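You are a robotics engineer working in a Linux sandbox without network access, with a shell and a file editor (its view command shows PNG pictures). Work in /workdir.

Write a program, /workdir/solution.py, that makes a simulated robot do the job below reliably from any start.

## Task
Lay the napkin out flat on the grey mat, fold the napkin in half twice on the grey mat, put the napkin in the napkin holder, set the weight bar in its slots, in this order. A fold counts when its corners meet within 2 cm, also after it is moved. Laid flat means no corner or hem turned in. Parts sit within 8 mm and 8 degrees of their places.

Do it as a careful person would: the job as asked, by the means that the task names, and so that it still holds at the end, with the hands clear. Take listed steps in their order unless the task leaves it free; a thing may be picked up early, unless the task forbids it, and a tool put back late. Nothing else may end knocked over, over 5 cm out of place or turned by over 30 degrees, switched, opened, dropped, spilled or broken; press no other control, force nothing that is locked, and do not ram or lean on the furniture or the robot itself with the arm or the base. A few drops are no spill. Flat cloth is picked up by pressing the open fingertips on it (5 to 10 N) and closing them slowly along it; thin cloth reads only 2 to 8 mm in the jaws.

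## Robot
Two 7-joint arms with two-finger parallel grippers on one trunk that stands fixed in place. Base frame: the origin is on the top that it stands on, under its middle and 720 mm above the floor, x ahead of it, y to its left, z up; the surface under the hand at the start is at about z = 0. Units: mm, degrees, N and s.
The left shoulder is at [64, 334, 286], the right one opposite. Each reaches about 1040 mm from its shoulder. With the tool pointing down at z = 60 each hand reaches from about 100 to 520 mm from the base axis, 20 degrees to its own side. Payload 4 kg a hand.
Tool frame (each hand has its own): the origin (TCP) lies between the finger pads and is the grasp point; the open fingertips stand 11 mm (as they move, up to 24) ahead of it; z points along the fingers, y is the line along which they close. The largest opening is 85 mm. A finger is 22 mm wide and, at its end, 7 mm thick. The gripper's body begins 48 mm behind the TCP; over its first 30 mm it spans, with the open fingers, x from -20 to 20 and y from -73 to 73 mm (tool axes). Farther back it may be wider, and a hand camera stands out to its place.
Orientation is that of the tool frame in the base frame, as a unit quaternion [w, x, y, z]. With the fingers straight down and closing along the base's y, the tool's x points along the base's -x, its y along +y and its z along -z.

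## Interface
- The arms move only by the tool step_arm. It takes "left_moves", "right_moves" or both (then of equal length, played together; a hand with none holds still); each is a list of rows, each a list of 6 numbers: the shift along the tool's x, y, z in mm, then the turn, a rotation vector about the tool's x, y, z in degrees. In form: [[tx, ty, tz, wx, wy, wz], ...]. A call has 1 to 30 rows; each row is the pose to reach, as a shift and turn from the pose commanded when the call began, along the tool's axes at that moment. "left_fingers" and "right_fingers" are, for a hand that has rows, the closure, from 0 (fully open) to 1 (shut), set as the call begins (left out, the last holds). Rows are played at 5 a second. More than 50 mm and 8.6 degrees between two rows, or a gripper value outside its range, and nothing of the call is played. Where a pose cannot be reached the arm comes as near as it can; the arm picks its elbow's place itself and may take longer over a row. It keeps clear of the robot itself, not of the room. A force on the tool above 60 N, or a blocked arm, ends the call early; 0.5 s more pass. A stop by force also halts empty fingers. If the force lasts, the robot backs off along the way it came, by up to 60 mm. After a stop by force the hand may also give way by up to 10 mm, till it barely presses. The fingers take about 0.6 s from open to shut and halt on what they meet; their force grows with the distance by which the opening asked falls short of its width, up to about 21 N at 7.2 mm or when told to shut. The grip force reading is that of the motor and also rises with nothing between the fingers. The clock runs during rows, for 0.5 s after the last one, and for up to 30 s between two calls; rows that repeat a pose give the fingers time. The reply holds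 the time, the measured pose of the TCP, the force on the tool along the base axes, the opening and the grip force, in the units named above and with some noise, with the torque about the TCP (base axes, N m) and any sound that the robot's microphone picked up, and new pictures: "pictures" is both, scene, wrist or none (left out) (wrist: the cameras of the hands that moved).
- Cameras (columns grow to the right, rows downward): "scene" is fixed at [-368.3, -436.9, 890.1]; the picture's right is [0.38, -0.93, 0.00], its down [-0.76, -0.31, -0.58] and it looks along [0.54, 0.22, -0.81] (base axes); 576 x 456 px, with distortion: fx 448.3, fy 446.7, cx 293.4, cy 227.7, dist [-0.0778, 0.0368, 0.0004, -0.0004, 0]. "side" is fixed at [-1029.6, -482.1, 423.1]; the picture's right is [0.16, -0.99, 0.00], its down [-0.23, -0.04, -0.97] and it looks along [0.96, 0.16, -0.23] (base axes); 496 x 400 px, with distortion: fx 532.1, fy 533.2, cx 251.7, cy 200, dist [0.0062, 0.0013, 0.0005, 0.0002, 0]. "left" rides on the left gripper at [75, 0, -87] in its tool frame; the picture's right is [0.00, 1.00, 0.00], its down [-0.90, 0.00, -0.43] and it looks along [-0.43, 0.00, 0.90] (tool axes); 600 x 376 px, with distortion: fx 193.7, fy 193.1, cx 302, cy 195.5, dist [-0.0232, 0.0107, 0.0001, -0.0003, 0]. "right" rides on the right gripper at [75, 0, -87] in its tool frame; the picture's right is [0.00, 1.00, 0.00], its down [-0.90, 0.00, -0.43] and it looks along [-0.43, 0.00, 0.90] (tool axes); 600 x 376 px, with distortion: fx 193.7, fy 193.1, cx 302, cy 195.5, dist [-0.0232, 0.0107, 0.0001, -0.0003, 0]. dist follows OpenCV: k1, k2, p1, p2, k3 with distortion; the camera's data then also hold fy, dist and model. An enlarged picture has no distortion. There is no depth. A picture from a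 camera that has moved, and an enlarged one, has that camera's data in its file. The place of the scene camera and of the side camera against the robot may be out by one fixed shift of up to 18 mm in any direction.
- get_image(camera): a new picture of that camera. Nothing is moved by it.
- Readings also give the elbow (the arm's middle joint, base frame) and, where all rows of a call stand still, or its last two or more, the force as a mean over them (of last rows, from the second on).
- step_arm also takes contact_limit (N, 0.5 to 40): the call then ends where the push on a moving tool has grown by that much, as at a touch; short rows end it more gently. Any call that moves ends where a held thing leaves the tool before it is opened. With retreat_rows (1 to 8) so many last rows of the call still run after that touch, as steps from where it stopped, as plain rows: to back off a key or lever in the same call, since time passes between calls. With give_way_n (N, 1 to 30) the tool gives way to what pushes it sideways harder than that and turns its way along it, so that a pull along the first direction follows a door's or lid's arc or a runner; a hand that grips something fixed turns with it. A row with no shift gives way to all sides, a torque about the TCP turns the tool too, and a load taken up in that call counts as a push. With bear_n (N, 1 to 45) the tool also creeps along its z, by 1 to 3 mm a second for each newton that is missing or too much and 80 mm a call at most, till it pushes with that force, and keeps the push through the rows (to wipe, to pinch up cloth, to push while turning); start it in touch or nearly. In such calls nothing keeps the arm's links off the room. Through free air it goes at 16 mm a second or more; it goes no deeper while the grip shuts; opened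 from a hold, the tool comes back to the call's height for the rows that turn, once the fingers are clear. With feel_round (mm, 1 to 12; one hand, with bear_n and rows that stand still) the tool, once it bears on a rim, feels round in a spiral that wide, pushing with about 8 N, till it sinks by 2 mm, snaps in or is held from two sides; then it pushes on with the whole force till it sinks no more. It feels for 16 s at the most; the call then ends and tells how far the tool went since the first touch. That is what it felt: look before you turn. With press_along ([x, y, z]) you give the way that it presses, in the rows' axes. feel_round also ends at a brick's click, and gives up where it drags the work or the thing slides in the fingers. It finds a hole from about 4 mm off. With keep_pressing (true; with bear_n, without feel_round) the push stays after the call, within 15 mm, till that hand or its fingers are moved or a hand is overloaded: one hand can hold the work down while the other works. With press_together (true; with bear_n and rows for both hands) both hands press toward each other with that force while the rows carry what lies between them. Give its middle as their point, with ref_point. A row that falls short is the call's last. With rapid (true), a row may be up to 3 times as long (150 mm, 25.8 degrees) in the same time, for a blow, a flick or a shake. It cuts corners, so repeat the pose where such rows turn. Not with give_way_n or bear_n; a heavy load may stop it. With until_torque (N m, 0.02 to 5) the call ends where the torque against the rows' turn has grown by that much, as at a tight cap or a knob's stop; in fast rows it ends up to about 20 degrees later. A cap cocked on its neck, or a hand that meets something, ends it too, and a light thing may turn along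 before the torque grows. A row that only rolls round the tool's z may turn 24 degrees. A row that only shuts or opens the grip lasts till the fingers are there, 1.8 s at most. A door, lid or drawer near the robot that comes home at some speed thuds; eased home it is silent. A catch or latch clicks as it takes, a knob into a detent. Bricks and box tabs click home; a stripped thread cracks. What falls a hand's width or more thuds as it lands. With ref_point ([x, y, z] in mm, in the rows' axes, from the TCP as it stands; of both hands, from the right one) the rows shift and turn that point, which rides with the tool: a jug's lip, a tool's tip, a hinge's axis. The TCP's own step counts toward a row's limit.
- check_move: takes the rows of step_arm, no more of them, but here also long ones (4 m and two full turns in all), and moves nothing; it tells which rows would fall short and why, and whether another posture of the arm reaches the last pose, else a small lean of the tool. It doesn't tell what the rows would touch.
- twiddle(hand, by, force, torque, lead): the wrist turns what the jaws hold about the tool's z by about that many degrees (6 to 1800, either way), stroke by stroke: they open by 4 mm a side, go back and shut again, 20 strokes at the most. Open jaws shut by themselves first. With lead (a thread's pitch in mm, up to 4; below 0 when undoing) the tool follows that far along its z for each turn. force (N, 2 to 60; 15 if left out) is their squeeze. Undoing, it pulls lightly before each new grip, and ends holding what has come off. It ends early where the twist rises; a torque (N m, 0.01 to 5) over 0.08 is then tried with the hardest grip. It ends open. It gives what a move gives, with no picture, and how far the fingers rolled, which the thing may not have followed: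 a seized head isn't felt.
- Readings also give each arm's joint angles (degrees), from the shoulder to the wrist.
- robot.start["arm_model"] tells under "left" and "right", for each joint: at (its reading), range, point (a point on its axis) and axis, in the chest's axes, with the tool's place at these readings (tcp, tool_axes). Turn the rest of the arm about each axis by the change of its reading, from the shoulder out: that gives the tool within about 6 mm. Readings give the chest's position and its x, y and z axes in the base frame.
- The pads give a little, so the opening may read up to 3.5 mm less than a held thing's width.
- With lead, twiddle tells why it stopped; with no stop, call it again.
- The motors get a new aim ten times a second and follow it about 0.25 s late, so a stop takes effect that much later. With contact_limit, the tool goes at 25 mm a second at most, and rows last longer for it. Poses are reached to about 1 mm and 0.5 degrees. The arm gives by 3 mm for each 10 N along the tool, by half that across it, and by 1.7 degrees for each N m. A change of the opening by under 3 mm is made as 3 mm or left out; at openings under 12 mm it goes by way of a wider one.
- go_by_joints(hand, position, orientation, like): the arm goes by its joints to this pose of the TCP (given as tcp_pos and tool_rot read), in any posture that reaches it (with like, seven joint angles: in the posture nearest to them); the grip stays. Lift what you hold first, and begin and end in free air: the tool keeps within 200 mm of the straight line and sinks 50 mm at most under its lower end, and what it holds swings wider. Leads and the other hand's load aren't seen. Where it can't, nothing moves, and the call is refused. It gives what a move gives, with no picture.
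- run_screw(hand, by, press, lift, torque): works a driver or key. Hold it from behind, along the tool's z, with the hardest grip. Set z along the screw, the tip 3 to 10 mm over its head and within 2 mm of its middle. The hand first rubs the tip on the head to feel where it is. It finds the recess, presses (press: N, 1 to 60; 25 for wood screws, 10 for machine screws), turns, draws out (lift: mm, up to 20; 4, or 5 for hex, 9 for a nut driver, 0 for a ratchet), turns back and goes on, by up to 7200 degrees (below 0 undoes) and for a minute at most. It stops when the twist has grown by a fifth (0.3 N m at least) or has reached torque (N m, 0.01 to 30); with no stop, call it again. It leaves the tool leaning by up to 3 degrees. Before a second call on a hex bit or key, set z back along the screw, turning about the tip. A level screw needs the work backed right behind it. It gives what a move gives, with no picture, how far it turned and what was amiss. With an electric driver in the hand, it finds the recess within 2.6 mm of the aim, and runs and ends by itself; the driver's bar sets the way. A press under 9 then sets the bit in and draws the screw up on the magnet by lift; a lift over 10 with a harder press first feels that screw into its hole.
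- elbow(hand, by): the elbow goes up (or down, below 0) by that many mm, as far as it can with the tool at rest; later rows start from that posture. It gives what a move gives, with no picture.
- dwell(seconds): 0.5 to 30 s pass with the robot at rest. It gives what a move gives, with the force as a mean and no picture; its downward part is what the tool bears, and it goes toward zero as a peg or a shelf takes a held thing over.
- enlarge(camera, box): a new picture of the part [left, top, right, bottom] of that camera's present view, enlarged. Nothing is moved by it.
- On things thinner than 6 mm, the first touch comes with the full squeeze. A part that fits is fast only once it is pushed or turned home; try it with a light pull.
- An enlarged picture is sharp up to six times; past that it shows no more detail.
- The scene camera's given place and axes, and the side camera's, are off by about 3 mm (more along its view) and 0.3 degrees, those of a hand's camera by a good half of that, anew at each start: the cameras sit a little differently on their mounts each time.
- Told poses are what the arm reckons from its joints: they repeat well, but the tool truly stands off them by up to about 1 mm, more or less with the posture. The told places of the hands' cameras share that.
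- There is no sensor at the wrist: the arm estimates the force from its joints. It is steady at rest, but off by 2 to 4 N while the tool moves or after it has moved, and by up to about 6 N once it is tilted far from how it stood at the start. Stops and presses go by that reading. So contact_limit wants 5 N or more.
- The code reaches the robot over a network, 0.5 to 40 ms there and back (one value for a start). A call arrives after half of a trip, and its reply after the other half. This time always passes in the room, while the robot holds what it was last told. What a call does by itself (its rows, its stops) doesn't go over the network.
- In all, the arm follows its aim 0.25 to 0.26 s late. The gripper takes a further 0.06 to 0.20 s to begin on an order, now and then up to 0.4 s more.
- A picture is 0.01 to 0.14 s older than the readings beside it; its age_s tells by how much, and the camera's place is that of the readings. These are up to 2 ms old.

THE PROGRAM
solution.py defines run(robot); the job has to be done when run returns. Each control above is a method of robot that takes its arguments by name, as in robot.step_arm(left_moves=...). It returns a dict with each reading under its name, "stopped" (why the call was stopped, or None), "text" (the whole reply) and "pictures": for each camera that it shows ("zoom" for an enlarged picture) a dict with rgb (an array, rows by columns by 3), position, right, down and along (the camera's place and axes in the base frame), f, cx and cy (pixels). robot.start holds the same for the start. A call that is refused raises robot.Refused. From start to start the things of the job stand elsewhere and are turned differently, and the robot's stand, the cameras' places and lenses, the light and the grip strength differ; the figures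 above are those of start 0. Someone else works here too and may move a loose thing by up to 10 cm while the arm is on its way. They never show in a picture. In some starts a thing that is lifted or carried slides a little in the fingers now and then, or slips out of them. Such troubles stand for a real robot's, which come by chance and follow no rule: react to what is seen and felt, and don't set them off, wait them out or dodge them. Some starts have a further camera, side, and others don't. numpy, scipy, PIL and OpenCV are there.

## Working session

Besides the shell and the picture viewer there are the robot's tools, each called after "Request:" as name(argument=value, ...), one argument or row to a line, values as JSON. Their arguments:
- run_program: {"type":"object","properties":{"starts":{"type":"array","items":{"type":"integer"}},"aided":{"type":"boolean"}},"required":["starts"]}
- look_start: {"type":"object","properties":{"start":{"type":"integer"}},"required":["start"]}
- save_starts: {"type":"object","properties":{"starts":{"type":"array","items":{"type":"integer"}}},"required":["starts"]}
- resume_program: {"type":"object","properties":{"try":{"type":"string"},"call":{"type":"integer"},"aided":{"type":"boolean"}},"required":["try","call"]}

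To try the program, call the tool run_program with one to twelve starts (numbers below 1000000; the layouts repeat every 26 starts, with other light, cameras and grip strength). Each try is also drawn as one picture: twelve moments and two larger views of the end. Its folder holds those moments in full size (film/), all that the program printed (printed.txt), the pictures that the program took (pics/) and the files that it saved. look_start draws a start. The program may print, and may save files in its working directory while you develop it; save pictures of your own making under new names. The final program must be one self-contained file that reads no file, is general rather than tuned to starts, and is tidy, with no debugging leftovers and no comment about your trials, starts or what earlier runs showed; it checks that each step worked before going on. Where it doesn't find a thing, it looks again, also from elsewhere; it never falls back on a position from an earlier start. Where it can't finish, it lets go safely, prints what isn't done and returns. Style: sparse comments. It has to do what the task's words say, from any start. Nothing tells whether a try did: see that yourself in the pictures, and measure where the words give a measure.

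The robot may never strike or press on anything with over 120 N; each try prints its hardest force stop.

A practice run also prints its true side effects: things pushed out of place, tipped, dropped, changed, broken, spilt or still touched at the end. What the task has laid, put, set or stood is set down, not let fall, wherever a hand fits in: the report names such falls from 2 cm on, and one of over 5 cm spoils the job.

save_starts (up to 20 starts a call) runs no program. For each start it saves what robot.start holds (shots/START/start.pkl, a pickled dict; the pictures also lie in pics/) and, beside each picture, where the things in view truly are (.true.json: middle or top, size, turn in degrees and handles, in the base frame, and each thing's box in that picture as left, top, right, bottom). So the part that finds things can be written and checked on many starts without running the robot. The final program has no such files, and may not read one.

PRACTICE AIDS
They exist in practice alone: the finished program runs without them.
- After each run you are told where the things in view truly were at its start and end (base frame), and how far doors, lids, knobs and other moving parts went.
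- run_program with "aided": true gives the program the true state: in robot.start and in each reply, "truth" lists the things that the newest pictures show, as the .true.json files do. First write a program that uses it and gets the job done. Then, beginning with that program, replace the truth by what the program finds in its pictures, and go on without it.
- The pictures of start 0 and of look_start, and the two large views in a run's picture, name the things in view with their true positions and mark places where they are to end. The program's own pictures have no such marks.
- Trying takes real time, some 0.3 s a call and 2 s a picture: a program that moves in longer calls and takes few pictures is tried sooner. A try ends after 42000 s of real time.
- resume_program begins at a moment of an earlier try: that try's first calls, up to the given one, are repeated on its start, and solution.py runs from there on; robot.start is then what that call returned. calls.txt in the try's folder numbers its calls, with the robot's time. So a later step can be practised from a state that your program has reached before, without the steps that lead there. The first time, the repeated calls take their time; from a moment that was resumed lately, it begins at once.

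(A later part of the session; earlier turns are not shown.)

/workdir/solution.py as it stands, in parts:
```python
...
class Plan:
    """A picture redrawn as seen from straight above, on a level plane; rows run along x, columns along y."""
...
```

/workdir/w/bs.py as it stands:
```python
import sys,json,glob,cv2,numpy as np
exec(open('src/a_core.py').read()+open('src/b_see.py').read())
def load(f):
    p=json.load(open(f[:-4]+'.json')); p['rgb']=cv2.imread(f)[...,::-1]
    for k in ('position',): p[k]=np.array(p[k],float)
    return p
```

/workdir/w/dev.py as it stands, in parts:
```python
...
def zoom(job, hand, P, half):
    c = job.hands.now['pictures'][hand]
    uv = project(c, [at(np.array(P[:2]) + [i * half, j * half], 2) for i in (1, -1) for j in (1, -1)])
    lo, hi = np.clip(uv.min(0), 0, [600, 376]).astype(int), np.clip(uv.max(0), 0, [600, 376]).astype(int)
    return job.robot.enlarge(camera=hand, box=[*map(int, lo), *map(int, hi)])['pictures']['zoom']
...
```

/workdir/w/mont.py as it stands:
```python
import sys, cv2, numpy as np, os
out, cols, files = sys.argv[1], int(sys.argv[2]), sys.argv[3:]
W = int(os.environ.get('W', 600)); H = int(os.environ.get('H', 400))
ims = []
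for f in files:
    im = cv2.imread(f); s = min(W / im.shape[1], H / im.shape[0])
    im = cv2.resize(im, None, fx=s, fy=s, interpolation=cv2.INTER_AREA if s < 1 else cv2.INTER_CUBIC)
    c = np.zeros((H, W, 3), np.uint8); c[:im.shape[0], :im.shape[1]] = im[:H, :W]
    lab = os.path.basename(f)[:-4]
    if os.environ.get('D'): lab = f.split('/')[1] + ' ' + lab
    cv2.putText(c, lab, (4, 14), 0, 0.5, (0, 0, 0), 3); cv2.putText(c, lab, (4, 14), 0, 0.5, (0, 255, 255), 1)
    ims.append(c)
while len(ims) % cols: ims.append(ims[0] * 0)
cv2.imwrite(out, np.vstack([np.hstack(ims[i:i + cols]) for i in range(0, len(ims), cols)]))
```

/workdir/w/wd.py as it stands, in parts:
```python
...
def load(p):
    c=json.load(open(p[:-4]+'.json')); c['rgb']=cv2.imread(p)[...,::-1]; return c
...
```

View /workdir/runs/320_start343/film.png

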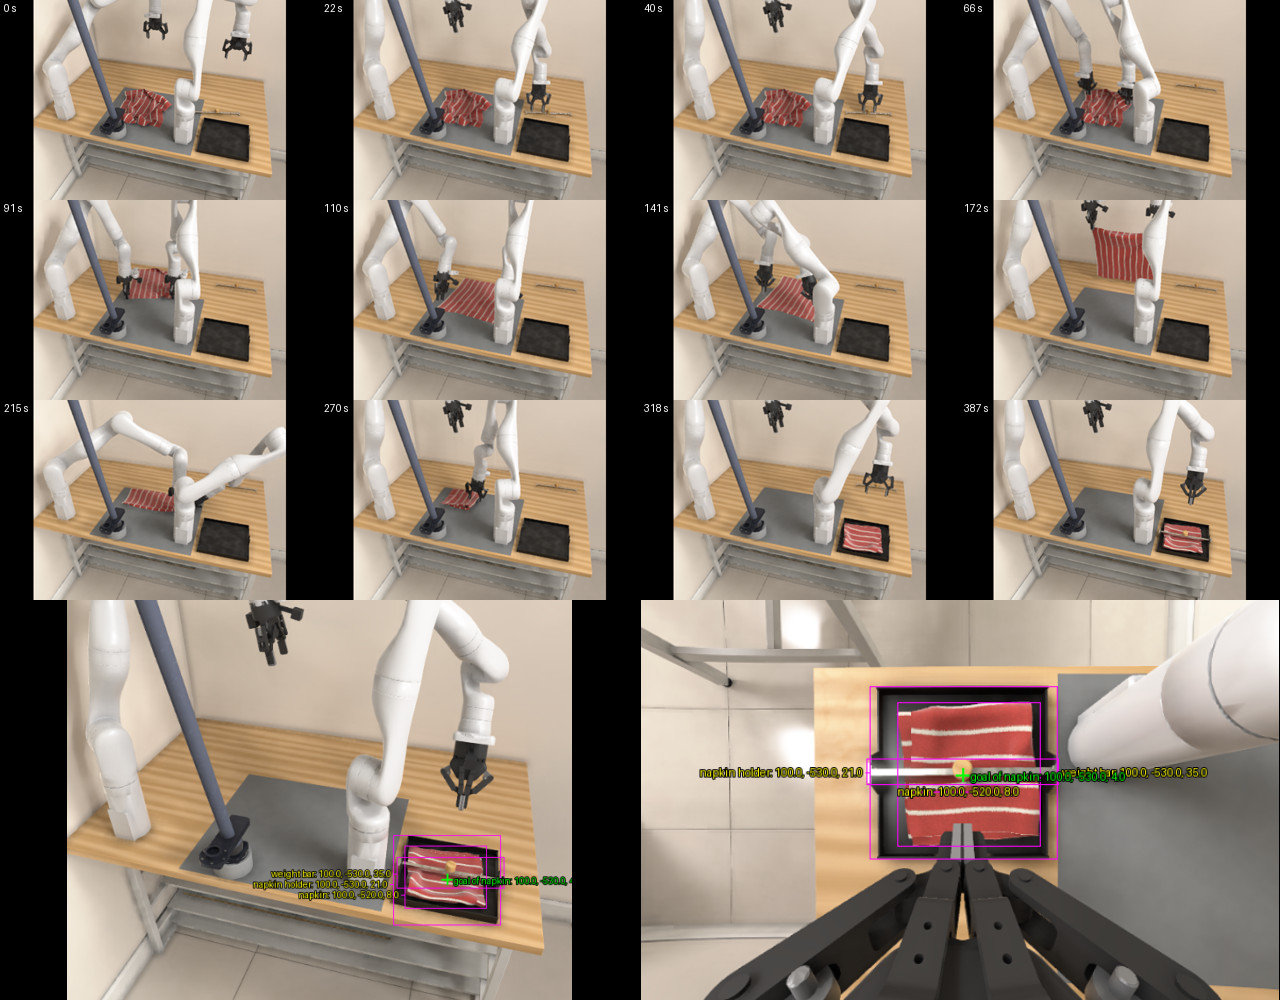

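```bash
cd /workdir && D=1 W=400 H=250 python3 w/mont.py w/m0.png 4 $(for d in runs/320_start*; do ls $d/pics/*right.png | tail -1; done); cat w/ad.py | head -30; python3 - <<'E'
import glob,json,os
for d in sorted(glob.glob('runs/320_start*')):
    out=[]
    for f in sorted(glob.glob(d+'/pics/*.json')):
        if 'true' in f: continue
        j=json.load(open(f)); p=j.get('position')
        b=os.path.basename(f)
        if p and ('right' in b or 'left' in b): out.append('%s%s(%d,%d,%d)'%(b[:3],b[4],*p))
    print(d,' '.join(out))
E
```

```text
# state after the first draw, by layout: python3 w/ad.py out cols dirs...
exec(open('w/bs.py').read())
cols=int(sys.argv[2]); tiles=[]; num=lambda f:int(f.split('/')[-1].split('_')[0])
for d in sys.argv[3:]:
    for f in sorted(glob.glob('%s/pics/*zoom.png'%d),key=num)[:8]:
        P=Plan(load(f),(250,-300),(700,240),2.0); m=largest(P.cloth())
        if m[150:].sum()>1500:
            c=Cloth(P,m); im=np.clip(P.rgb,0,255).astype(np.uint8)
            for p in c.square[:2]: cv2.drawMarker(im,tuple(int(v) for v in ((p-P.low)/2)[::-1]),(0,0,255),0,8)
            im=im[::-1,::-1,::-1].copy()
            cv2.putText(im,'%s L%d %.0f %.0f'%(d[5:].replace('_start','.'),int(d.split('start')[1])%26,c.lengths[0],heading(c.far)),(3,218),0,0.5,(255,255,255),1); tiles.append(im); break
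while len(tiles)%cols: tiles.append(tiles[0]*0)
cv2.imwrite(sys.argv[1],np.vstack([np.hstack(tiles[i:i+cols]) for i in range(0,len(tiles),cols)]))
runs/320_start336 000l(296,-54,350) 000r(134,-782,386) 006r(428,-469,400) 009r(289,-608,213) 013r(270,-597,148) 026l(267,-5,186) 026r(248,-252,185) 039l(352,15,185) 039r(451,-319,186) 058l(478,-28,185) 058r(143,-252,203) 070l(217,53,206) 070r(178,-210,196) 082l(409,-7,185) 082r(382,-364,186) 094l(275,-7,221) 094r(275,-366,221) 095l(327,2,172) 095r(326,-359,173) 108l(391,3,221) 108r(389,-312,221) 115l(238,-311,187) 115r(384,-435,135) 137r(369,-350,90) 142l(156,-85,262) 142r(454,-82,263) 152r(170,-568,401) 153r(98,-579,300) 156r(386,-105,220) 161r(472,-694,129) 167r(216,-600,300) 169r(87,-691,185) 174r(213,-601,301) 175r(92,-695,187) 182r(213,-601,301) 186r(169,-570,400) 187r(98,-580,301) 188r(431,-470,400) 190r(605,-573,214) 194r(624,-568,148) 201r(168,-570,399) 203r(98,-580,301) 204r(431,-470,399) 206r(434,-611,213) 209r(412,-613,148) 217r(169,-570,400) 218r(98,-580,300) 219r(431,-469,399) 221r(297,-607,214) 225r(275,-606,148) 231r(143,-581,300)
runs/320_start337 000l(300,-38,326) 000r(364,-516,344) 006r(429,-469,401) 009r(285,-462,213) 013r(265,-458,148) 026l(284,39,185) 026r(195,-206,194) 040l(357,35,185) 040r(403,-312,187) 058l(478,-28,184) 058r(144,-259,203) 071l(217,49,206) 071r(178,-213,197) 084l(412,-7,187) 084r(381,-370,187) 096l(275,-5,220) 096r(276,-366,222) 101l(275,-5,221) 101r(275,-367,221) 106l(275,-6,219) 106r(276,-366,219) 108l(327,5,173) 108r(332,-357,174) 119l(389,4,221) 119r(394,-308,221) 126l(244,-317,185) 126r(393,-436,135) 146r(380,-352,89) 151l(159,-93,262) 151r(449,-81,263) 161r(169,-570,399) 162r(96,-582,300) 165r(385,-90,221) 169r(472,-695,128) 175r(215,-601,300) 176r(96,-701,185) 183r(213,-602,301) 186r(170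,-571,399) 187r(98,-581,300) 188r(428,-468,402) 191r(607,-573,214) 194r(625,-570,148) 203r(169,-569,399) 204r(97,-581,300) 205r(431,-469,399) 208r(298,-609,213) 211r(275,-608,147) 217r(146,-581,300)
runs/320_start338 000l(300,-26,353) 000r(361,-449,373) 006r(429,-468,400) 009r(295,-518,213) 013r(275,-508,149) 026l(250,9,185) 026r(152,-229,202) 039l(337,36,186) 039r(365,-309,186) 058l(483,-27,186) 058r(143,-255,206) 070l(216,50,207) 070r(179,-210,199) 084l(412,-8,186) 084r(377,-367,187) 095l(276,-6,220) 095r(275,-365,221) 096l(328,0,173) 096r(329,-360,174) 108l(392,1,221) 108r(393,-311,222) 115l(236,-318,184) 115r(381,-440,136) 135r(372,-356,90) 140l(158,-90,263) 140r(448,-85,263) 151r(170,-569,399) 152r(100,-579,300) 154r(389,-101,221) 162r(477,-690,130) 168r(216,-599,300) 170r(92,-695,186) 176r(217,-598,300) 177r(101,-699,186) 184r(216,-598,301) 185r(102,-698,186) 190r(214,-600,301) 194r(170,-570,400) 195r(100,-578,301) 196r(430,-470,400) 199r(604,-568,214) 202r(624,-570,149) 211r(169,-569,400) 212r(100,-578,300) 213r(430,-470,400) 215r(298,-604,213) 219r(276,-610,149) 225r(147,-578,300)
runs/320_start339 000l(297,-56,358) 000r(96,-662,419) 006r(430,-470,401) 009r(262,-632,213) 013r(242,-629,148) 025l(244,-61,186) 025r(198,-306,202) 038l(390,-3,185) 038r(393,-275,185) 059l(494,-45,184) 059r(140,-251,204) 072l(226,43,206) 072r(176,-214,198) 085l(413,-13,185) 085r(381,-375,186) 097l(271,-6,221) 097r(273,-367,221) 102l(272,-6,221) 102r(274,-368,220) 103l(328,3,172) 103r(328,-360,172) 115l(391,1,221) 115r(388,-310,221) 122l(235,-318,185) 122r(382,-440,135) 142r(370,-356,89) 147l(153,-96,262) 147r(444,-87,263) 157r(169,-569,400) 158r(100,-582,300) 161r(380,-96,221) 169r(474,-692,129) 175r(216,-600,300) 176r(95,-690,186) 183r(214,-600,301) 184r(102,-693,186) 191r(215,-600,300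) 192r(107,-691,186) 198r(216,-601,300) 202r(170,-569,400) 203r(99,-581,300) 204r(430,-468,400) 207r(608,-573,214) 210r(627,-571,147) 215r(170,-569,400) 216r(100,-581,299) 218r(430,-468,401) 220r(640,-508,213) 223r(658,-508,149) 232r(170,-571,400) 233r(100,-581,300) 234r(429,-471,400) 236r(327,-608,213) 240r(306,-608,148) 246r(147,-581,300)
runs/320_start340 000l(375,-88,351) 000r(95,-661,428) 006r(430,-469,400) 009r(263,-562,212) 013r(246,-563,149) 023r(429,-469,401) 026r(315,-566,214) 030r(299,-572,149) 042l(230,70,186) 042r(187,-189,193) 055l(344,9,185) 055r(400,-276,188) 074l(479,-27,186) 074r(144,-260,204) 085l(208,46,207) 085r(173,-217,197) 098l(413,-10,186) 098r(377,-368,186) 109l(274,-3,220) 109r(273,-367,222) 111l(330,6,172) 111r(328,-359,172) 122l(391,3,220) 122r(391,-311,221) 129l(238,-318,185) 129r(384,-440,135) 149r(372,-355,89) 154l(157,-93,262) 154r(451,-87,262) 164r(170,-570,400) 166r(98,-578,301) 168r(383,-109,221) 174r(470,-692,131) 180r(215,-595,299) 181r(86,-688,186) 187r(213,-597,301) 189r(94,-693,186) 195r(214,-597,301) 196r(100,-692,185) 202r(215,-597,300) 205r(169,-570,400) 206r(98,-576,301) 208r(430,-470,401) 210r(600,-568,214) 213r(621,-569,149) 221r(169,-570,401) 222r(99,-576,300) 223r(428,-468,400) 225r(561,-584,214) 229r(582,-593,149) 237r(169,-570,400) 238r(98,-576,301) 239r(430,-469,399) 241r(292,-603,213) 244r(275,-599,148) 251r(144,-576,298)
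runs/320_start341 000l(465,-57,405) 000r(339,-628,387) 007r(430,-469,400) 010r(287,-530,213) 014r(270,-532,148) 026l(220,-7,185) 026r(209,-272,197) 039l(363,20,185) 039r(447,-321,187) 057l(477,-27,184) 057r(147,-266,207) 069l(206,43,207) 069r(172,-221,199) 081l(413,-8,186) 081r(383,-370,187) 093l(274,-6,221) 093r(275,-366,221) 095l(327,2,173) 095r(332,-358,174) 106l(390,2,221) 106r(397,-309,222) 113l(242,-318,186) 113r(391,-439,135) 135r(379,-357,89) 139l(162,-92,262) 139r(461,-85,263) 150r(169,-569,400) 151r(100,-580,299) 154r(390,-97,222) 165r(476,-693,129) 171r(218,-600,299) 172r(83,-700,185) 179r(217,-599,301) 180r(90,-706,185) 186r(217,-601,300) 187r(93,-701,186) 194r(216,-601,299) 195r(96,-704,186) 202r(216,-601,300) 203r(95,-703,186) 209r(217,-602,300) 210r(97,-704,186) 216r(217,-600,301) 217r(97,-702,186) 222r(217,-601,300) 226r(170,-569,399) 227r(101,-581,300) 228r(428,-469,401) 230r(607,-572,212) 234r(625,-570,148) 242r(170,-570,400) 244r(100,-580,301) 245r(431,-470,399) 247r(297,-607,213) 250r(277,-605,149) 257r(148,-581,300)
runs/320_start342 000l(462,-81,403) 000r(131,-781,389) 006r(429,-469,400) 009r(277,-641,213) 013r(256,-635,148) 026l(247,6,186) 026r(201,-248,196) 039l(334,21,186) 039r(402,-323,186) 058l(479,-23,186) 058r(137,-246,204) 070l(205,50,207) 070r(167,-211,197) 083l(412,-8,187) 083r(378,-369,186) 094l(274,-3,220) 094r(274,-367,221) 099l(274,-3,221) 099r(274,-368,220) 104l(274,-4,220) 104r(274,-367,221) 105l(324,12,173) 105r(332,-354,173) 117l(386,10,220) 117r(396,-305,221) 124l(241,-314,186) 124r(391,-432,135) 144r(377,-349,88) 149l(152,-92,262) 149r(448,-75,262) 159r(168,-567,401) 160r(97,-579,300) 162r(381,-97,221) 168r(467,-694,129) 174r(213,-599,300) 175r(89,-689,185) 182r(213,-598,300) 183r(96,-695,186) 189r(212,-597,300) 193r(168,-569,400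) 194r(97,-578,300) 195r(431,-467,398) 197r(603,-574,213) 201r(623,-569,149) 210r(168,-569,398) 211r(97,-579,300) 212r(430,-468,401) 214r(292,-606,212) 217r(272,-603,148) 224r(142,-579,301)
runs/320_start343 000l(466,-47,395) 000r(348,-524,380) 007r(430,-470,400) 010r(292,-478,213) 014r(269,-479,148) 022r(430,-469,401) 025r(308,-541,213) 029r(284,-542,148) 041l(260,70,185) 041r(225,-189,186) 055l(329,-6,186) 055r(401,-276,184) 075l(485,-27,186) 075r(143,-253,203) 086l(222,56,207) 086r(181,-210,198) 099l(414,-13,185) 099r(376,-373,186) 109l(276,-6,221) 109r(276,-365,221) 110l(333,2,172) 110r(334,-357,172) 121l(396,3,220) 121r(397,-309,221) 128l(248,-317,186) 128r(397,-437,135) 149r(383,-353,89) 153l(162,-94,263) 153r(455,-84,262) 164r(171,-571,400) 165r(99,-530,300) 167r(387,-108,222) 173r(473,-641,131) 179r(215,-549,300) 180r(97,-647,176) 187r(214,-550,300) 188r(105,-647,176) 194r(212,-552,300) 198r(170,-570,399) 199r(98,-530,300) 200r(432,-470,399) 202r(606,-573,214) 206r(626,-569,148) 215r(171,-570,400) 216r(99,-531,301) 217r(430,-470,399) 219r(299,-557,214) 222r(275,-555,148) 229r(144,-529,299)
runs/320_start344 000l(465,-53,381) 000r(368,-598,381) 007r(429,-470,400) 010r(294,-499,213) 014r(271,-498,148) 025r(429,-470,401) 028r(471,-577,212) 032r(472,-595,149) 044l(237,5,184) 044r(213,-287,199) 057l(348,44,186) 057r(389,-309,186) 076l(480,-21,184) 076r(143,-259,204) 087l(211,51,207) 087r(178,-211,197) 098l(411,-7,186) 098r(381,-371,187) 109l(274,-5,221) 109r(273,-368,221) 110l(329,2,173) 110r(334,-361,172) 122l(391,1,220) 122r(395,-314,222) 129l(241,-319,186) 129r(387,-441,136) 150r(372,-357,89) 154l(156,-92,262) 154r(448,-85,263) 165r(169,-569,399) 166r(97,-583,300) 168r(390,-94,224) 173r(473,-696,132) 179r(214,-602,300) 180r(90,-698,186) 187r(213,-603,301) 190r(169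,-572,399) 191r(97,-584,300) 193r(430,-470,400) 195r(606,-574,214) 198r(623,-569,148) 206r(170,-571,399) 207r(96,-582,300) 208r(430,-468,401) 210r(393,-613,212) 214r(368,-613,148) 221r(169,-571,398) 223r(96,-584,301) 224r(431,-470,400) 226r(297,-613,212) 229r(272,-613,148) 237r(169,-570,399) 238r(97,-584,299) 239r(429,-468,401) 241r(279,-594,212) 244r(253,-594,149) 251r(144,-583,299)
runs/320_start345 000l(376,-87,356) 000r(301,-500,397) 007r(429,-468,400) 010r(266,-454,213) 014r(245,-453,149) 022r(428,-468,401) 025r(267,-509,213) 029r(241,-509,148) 040l(233,68,185) 040r(297,-217,187) 053l(314,17,186) 053r(381,-325,186) 071l(484,-24,184) 071r(144,-257,204) 082l(216,54,207) 082r(176,-210,198) 095l(416,-10,186) 095r(380,-373,185) 106l(278,-4,221) 106r(278,-366,221) 111l(278,-5,220) 111r(278,-366,221) 112l(330,6,172) 112r(329,-357,172) 125l(394,7,220) 125r(389,-310,220) 132l(241,-314,184) 132r(389,-434,134) 152r(378,-350,90) 156l(159,-86,262) 156r(452,-77,261) 167r(169,-568,400) 168r(98,-579,300) 170r(386,-99,221) 175r(474,-690,130) 181r(214,-597,301) 182r(94,-688,185) 189r(213,-599,301) 190r(101,-688,186) 196r(213,-599,301) 200r(169,-570,400) 201r(96,-578,300) 202r(429,-470,400) 204r(601,-569,211) 208r(623,-570,149) 215r(170,-569,400) 216r(97,-578,300) 217r(429,-469,400) 220r(589,-577,213) 223r(613,-580,149) 232r(168,-570,399) 233r(96,-579,300) 234r(428,-469,401) 236r(298,-605,214) 240r(274,-603,148) 246r(144,-579,300)
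```

View /workdir/w/m0.png

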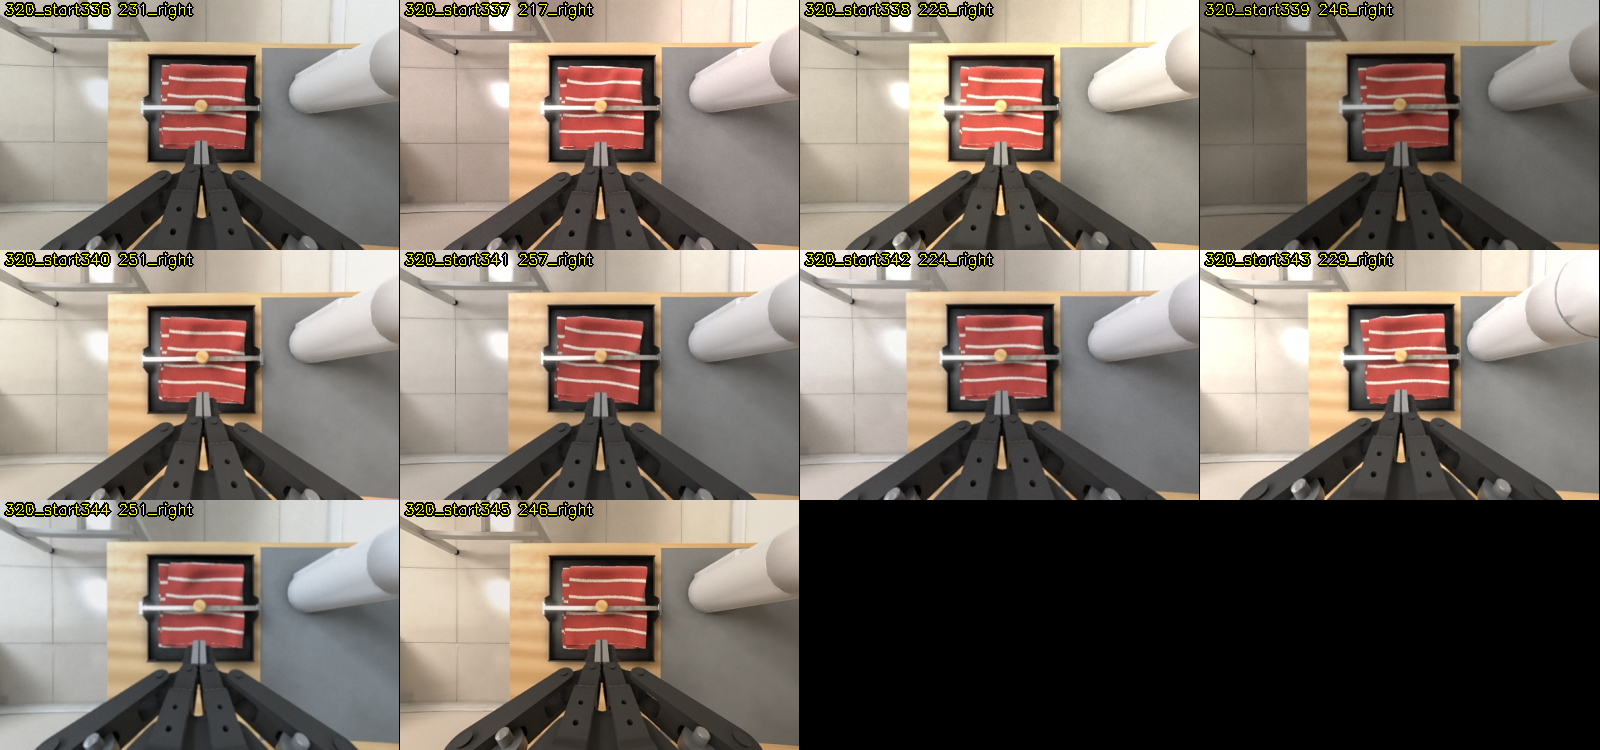

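```bash
cd /workdir && cat > w/fl.py <<'E'
exec(open('w/bs.py').read())
num=lambda f:int(f.split('/')[-1].split('_')[0])
lim={336:82,337:84,338:84,339:85,340:98,341:81,342:83,343:99,344:98,345:95}
tiles=[]
for s,n in lim.items():
    fs=[f for f in sorted(glob.glob('runs/320_start%d/pics/*zoom.png'%s),key=num) if num(f)<n][-2:]
    for f in fs:
        P=Plan(load(f),(-60,-450),(500,150),2.0)
        im=np.clip(P.rgb,0,255).astype(np.uint8)[::-1,::-1,::-1].copy()
        cv2.putText(im,'%d %d'%(s,num(f)),(3,14),0,0.5,(0,0,0),2); tiles.append(im)
cv2.imwrite('w/m1.png',np.vstack([np.hstack(tiles[i:i+5]) for i in range(0,len(tiles),5)]))
E
python3 w/fl.py; cmp solution.py runs/320_start345/solution.py && echo "solution.py is the tested file"
```

```text
solution.py is the tested file
```

View /workdir/w/m1.png

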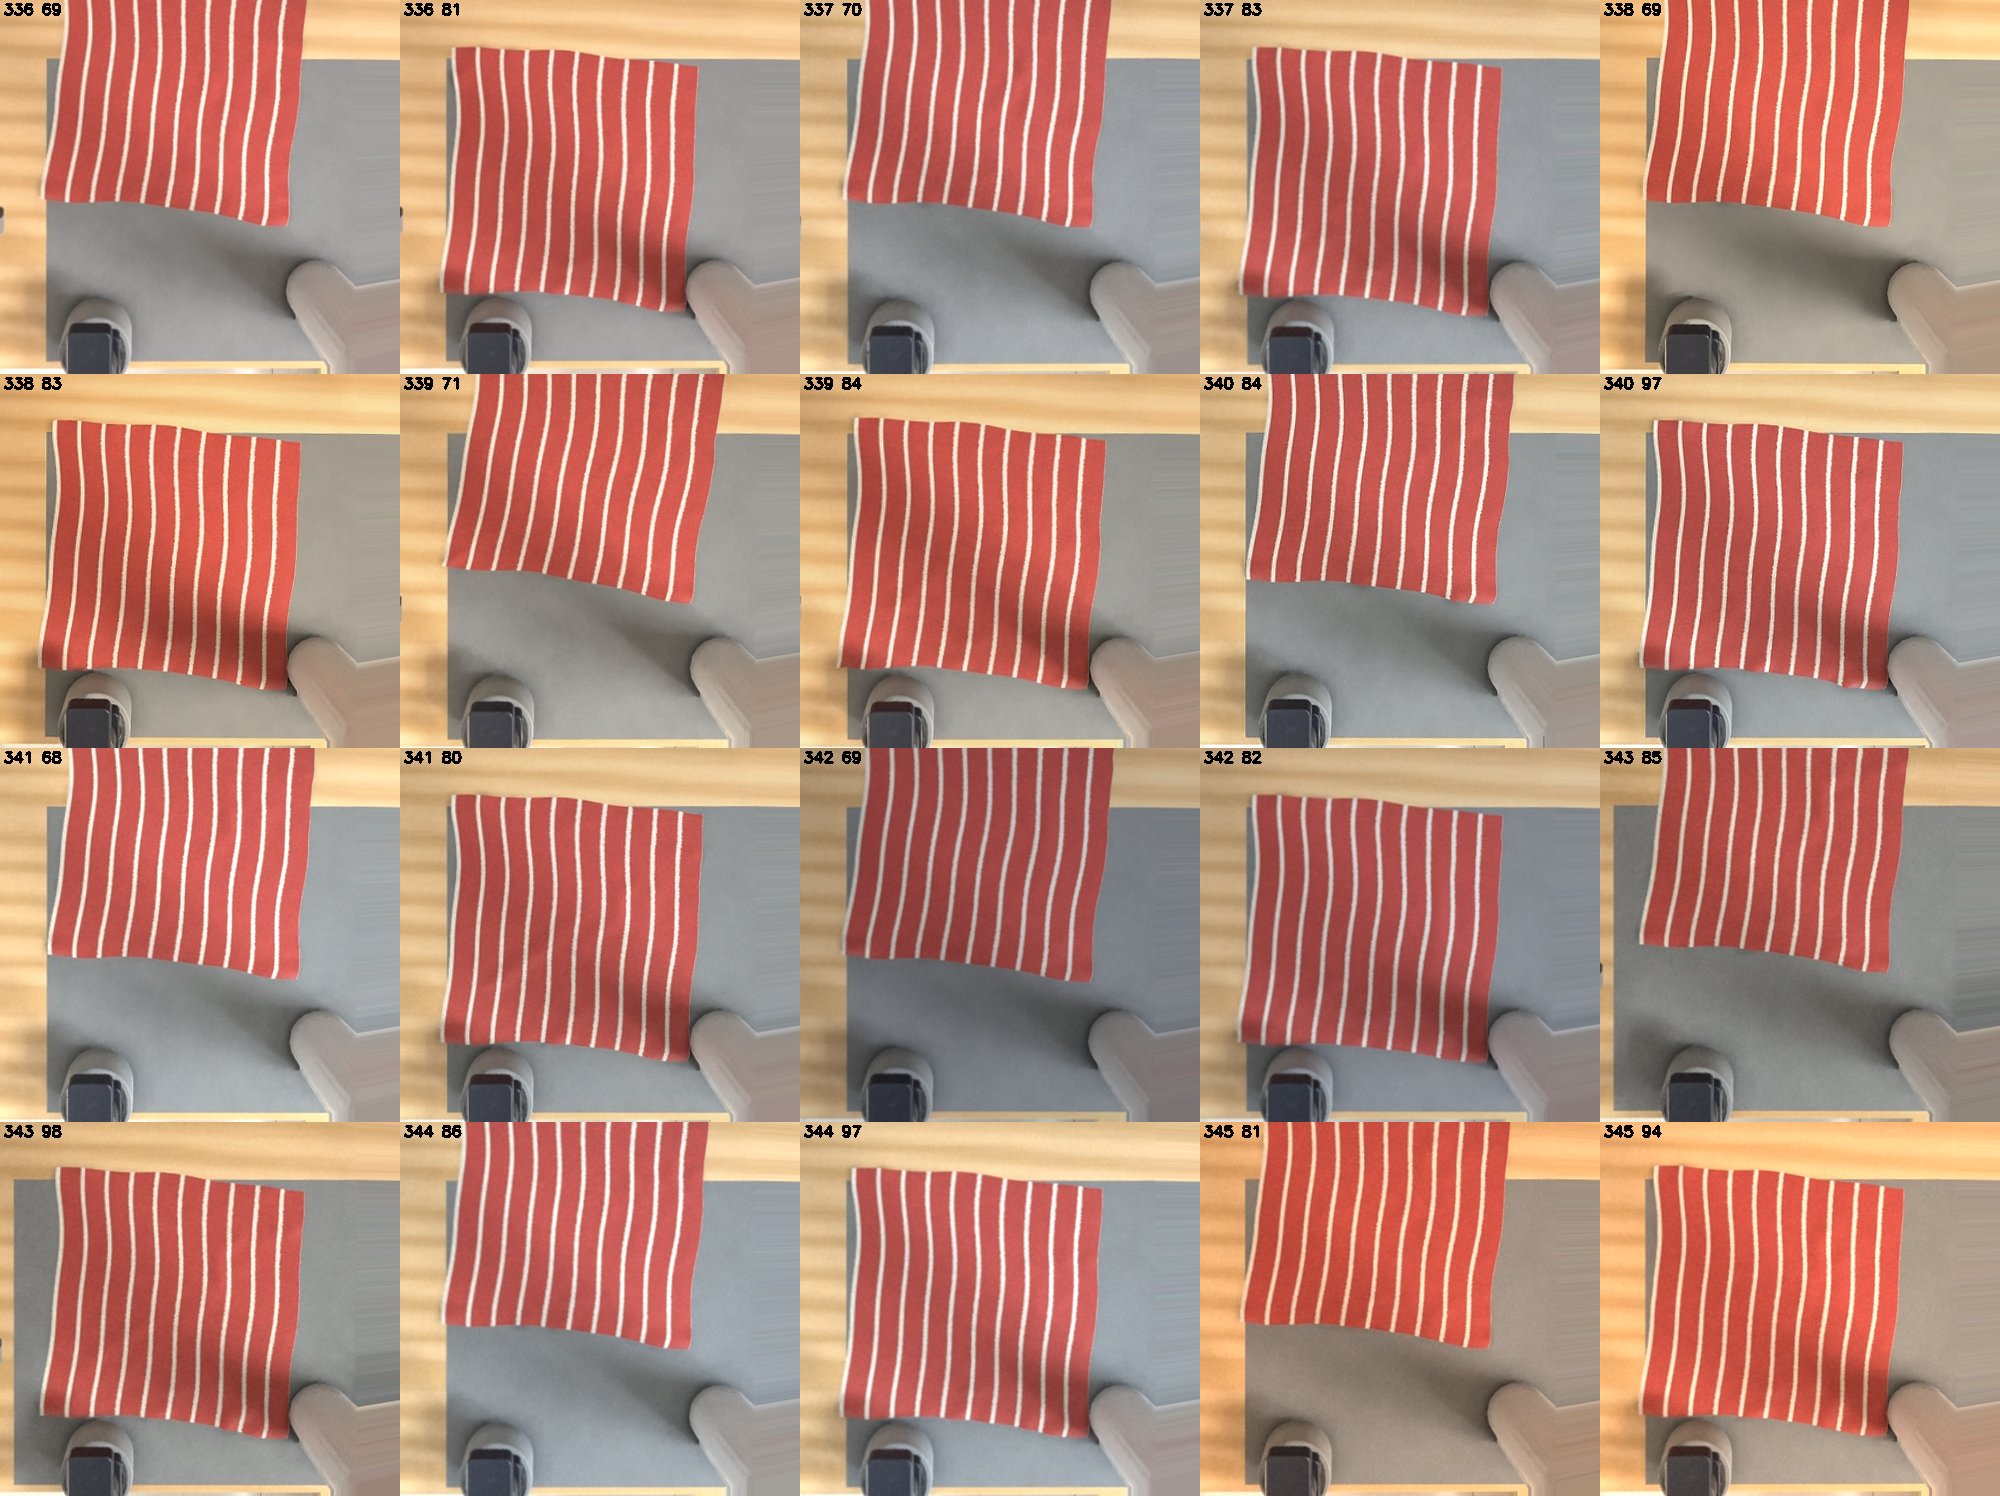

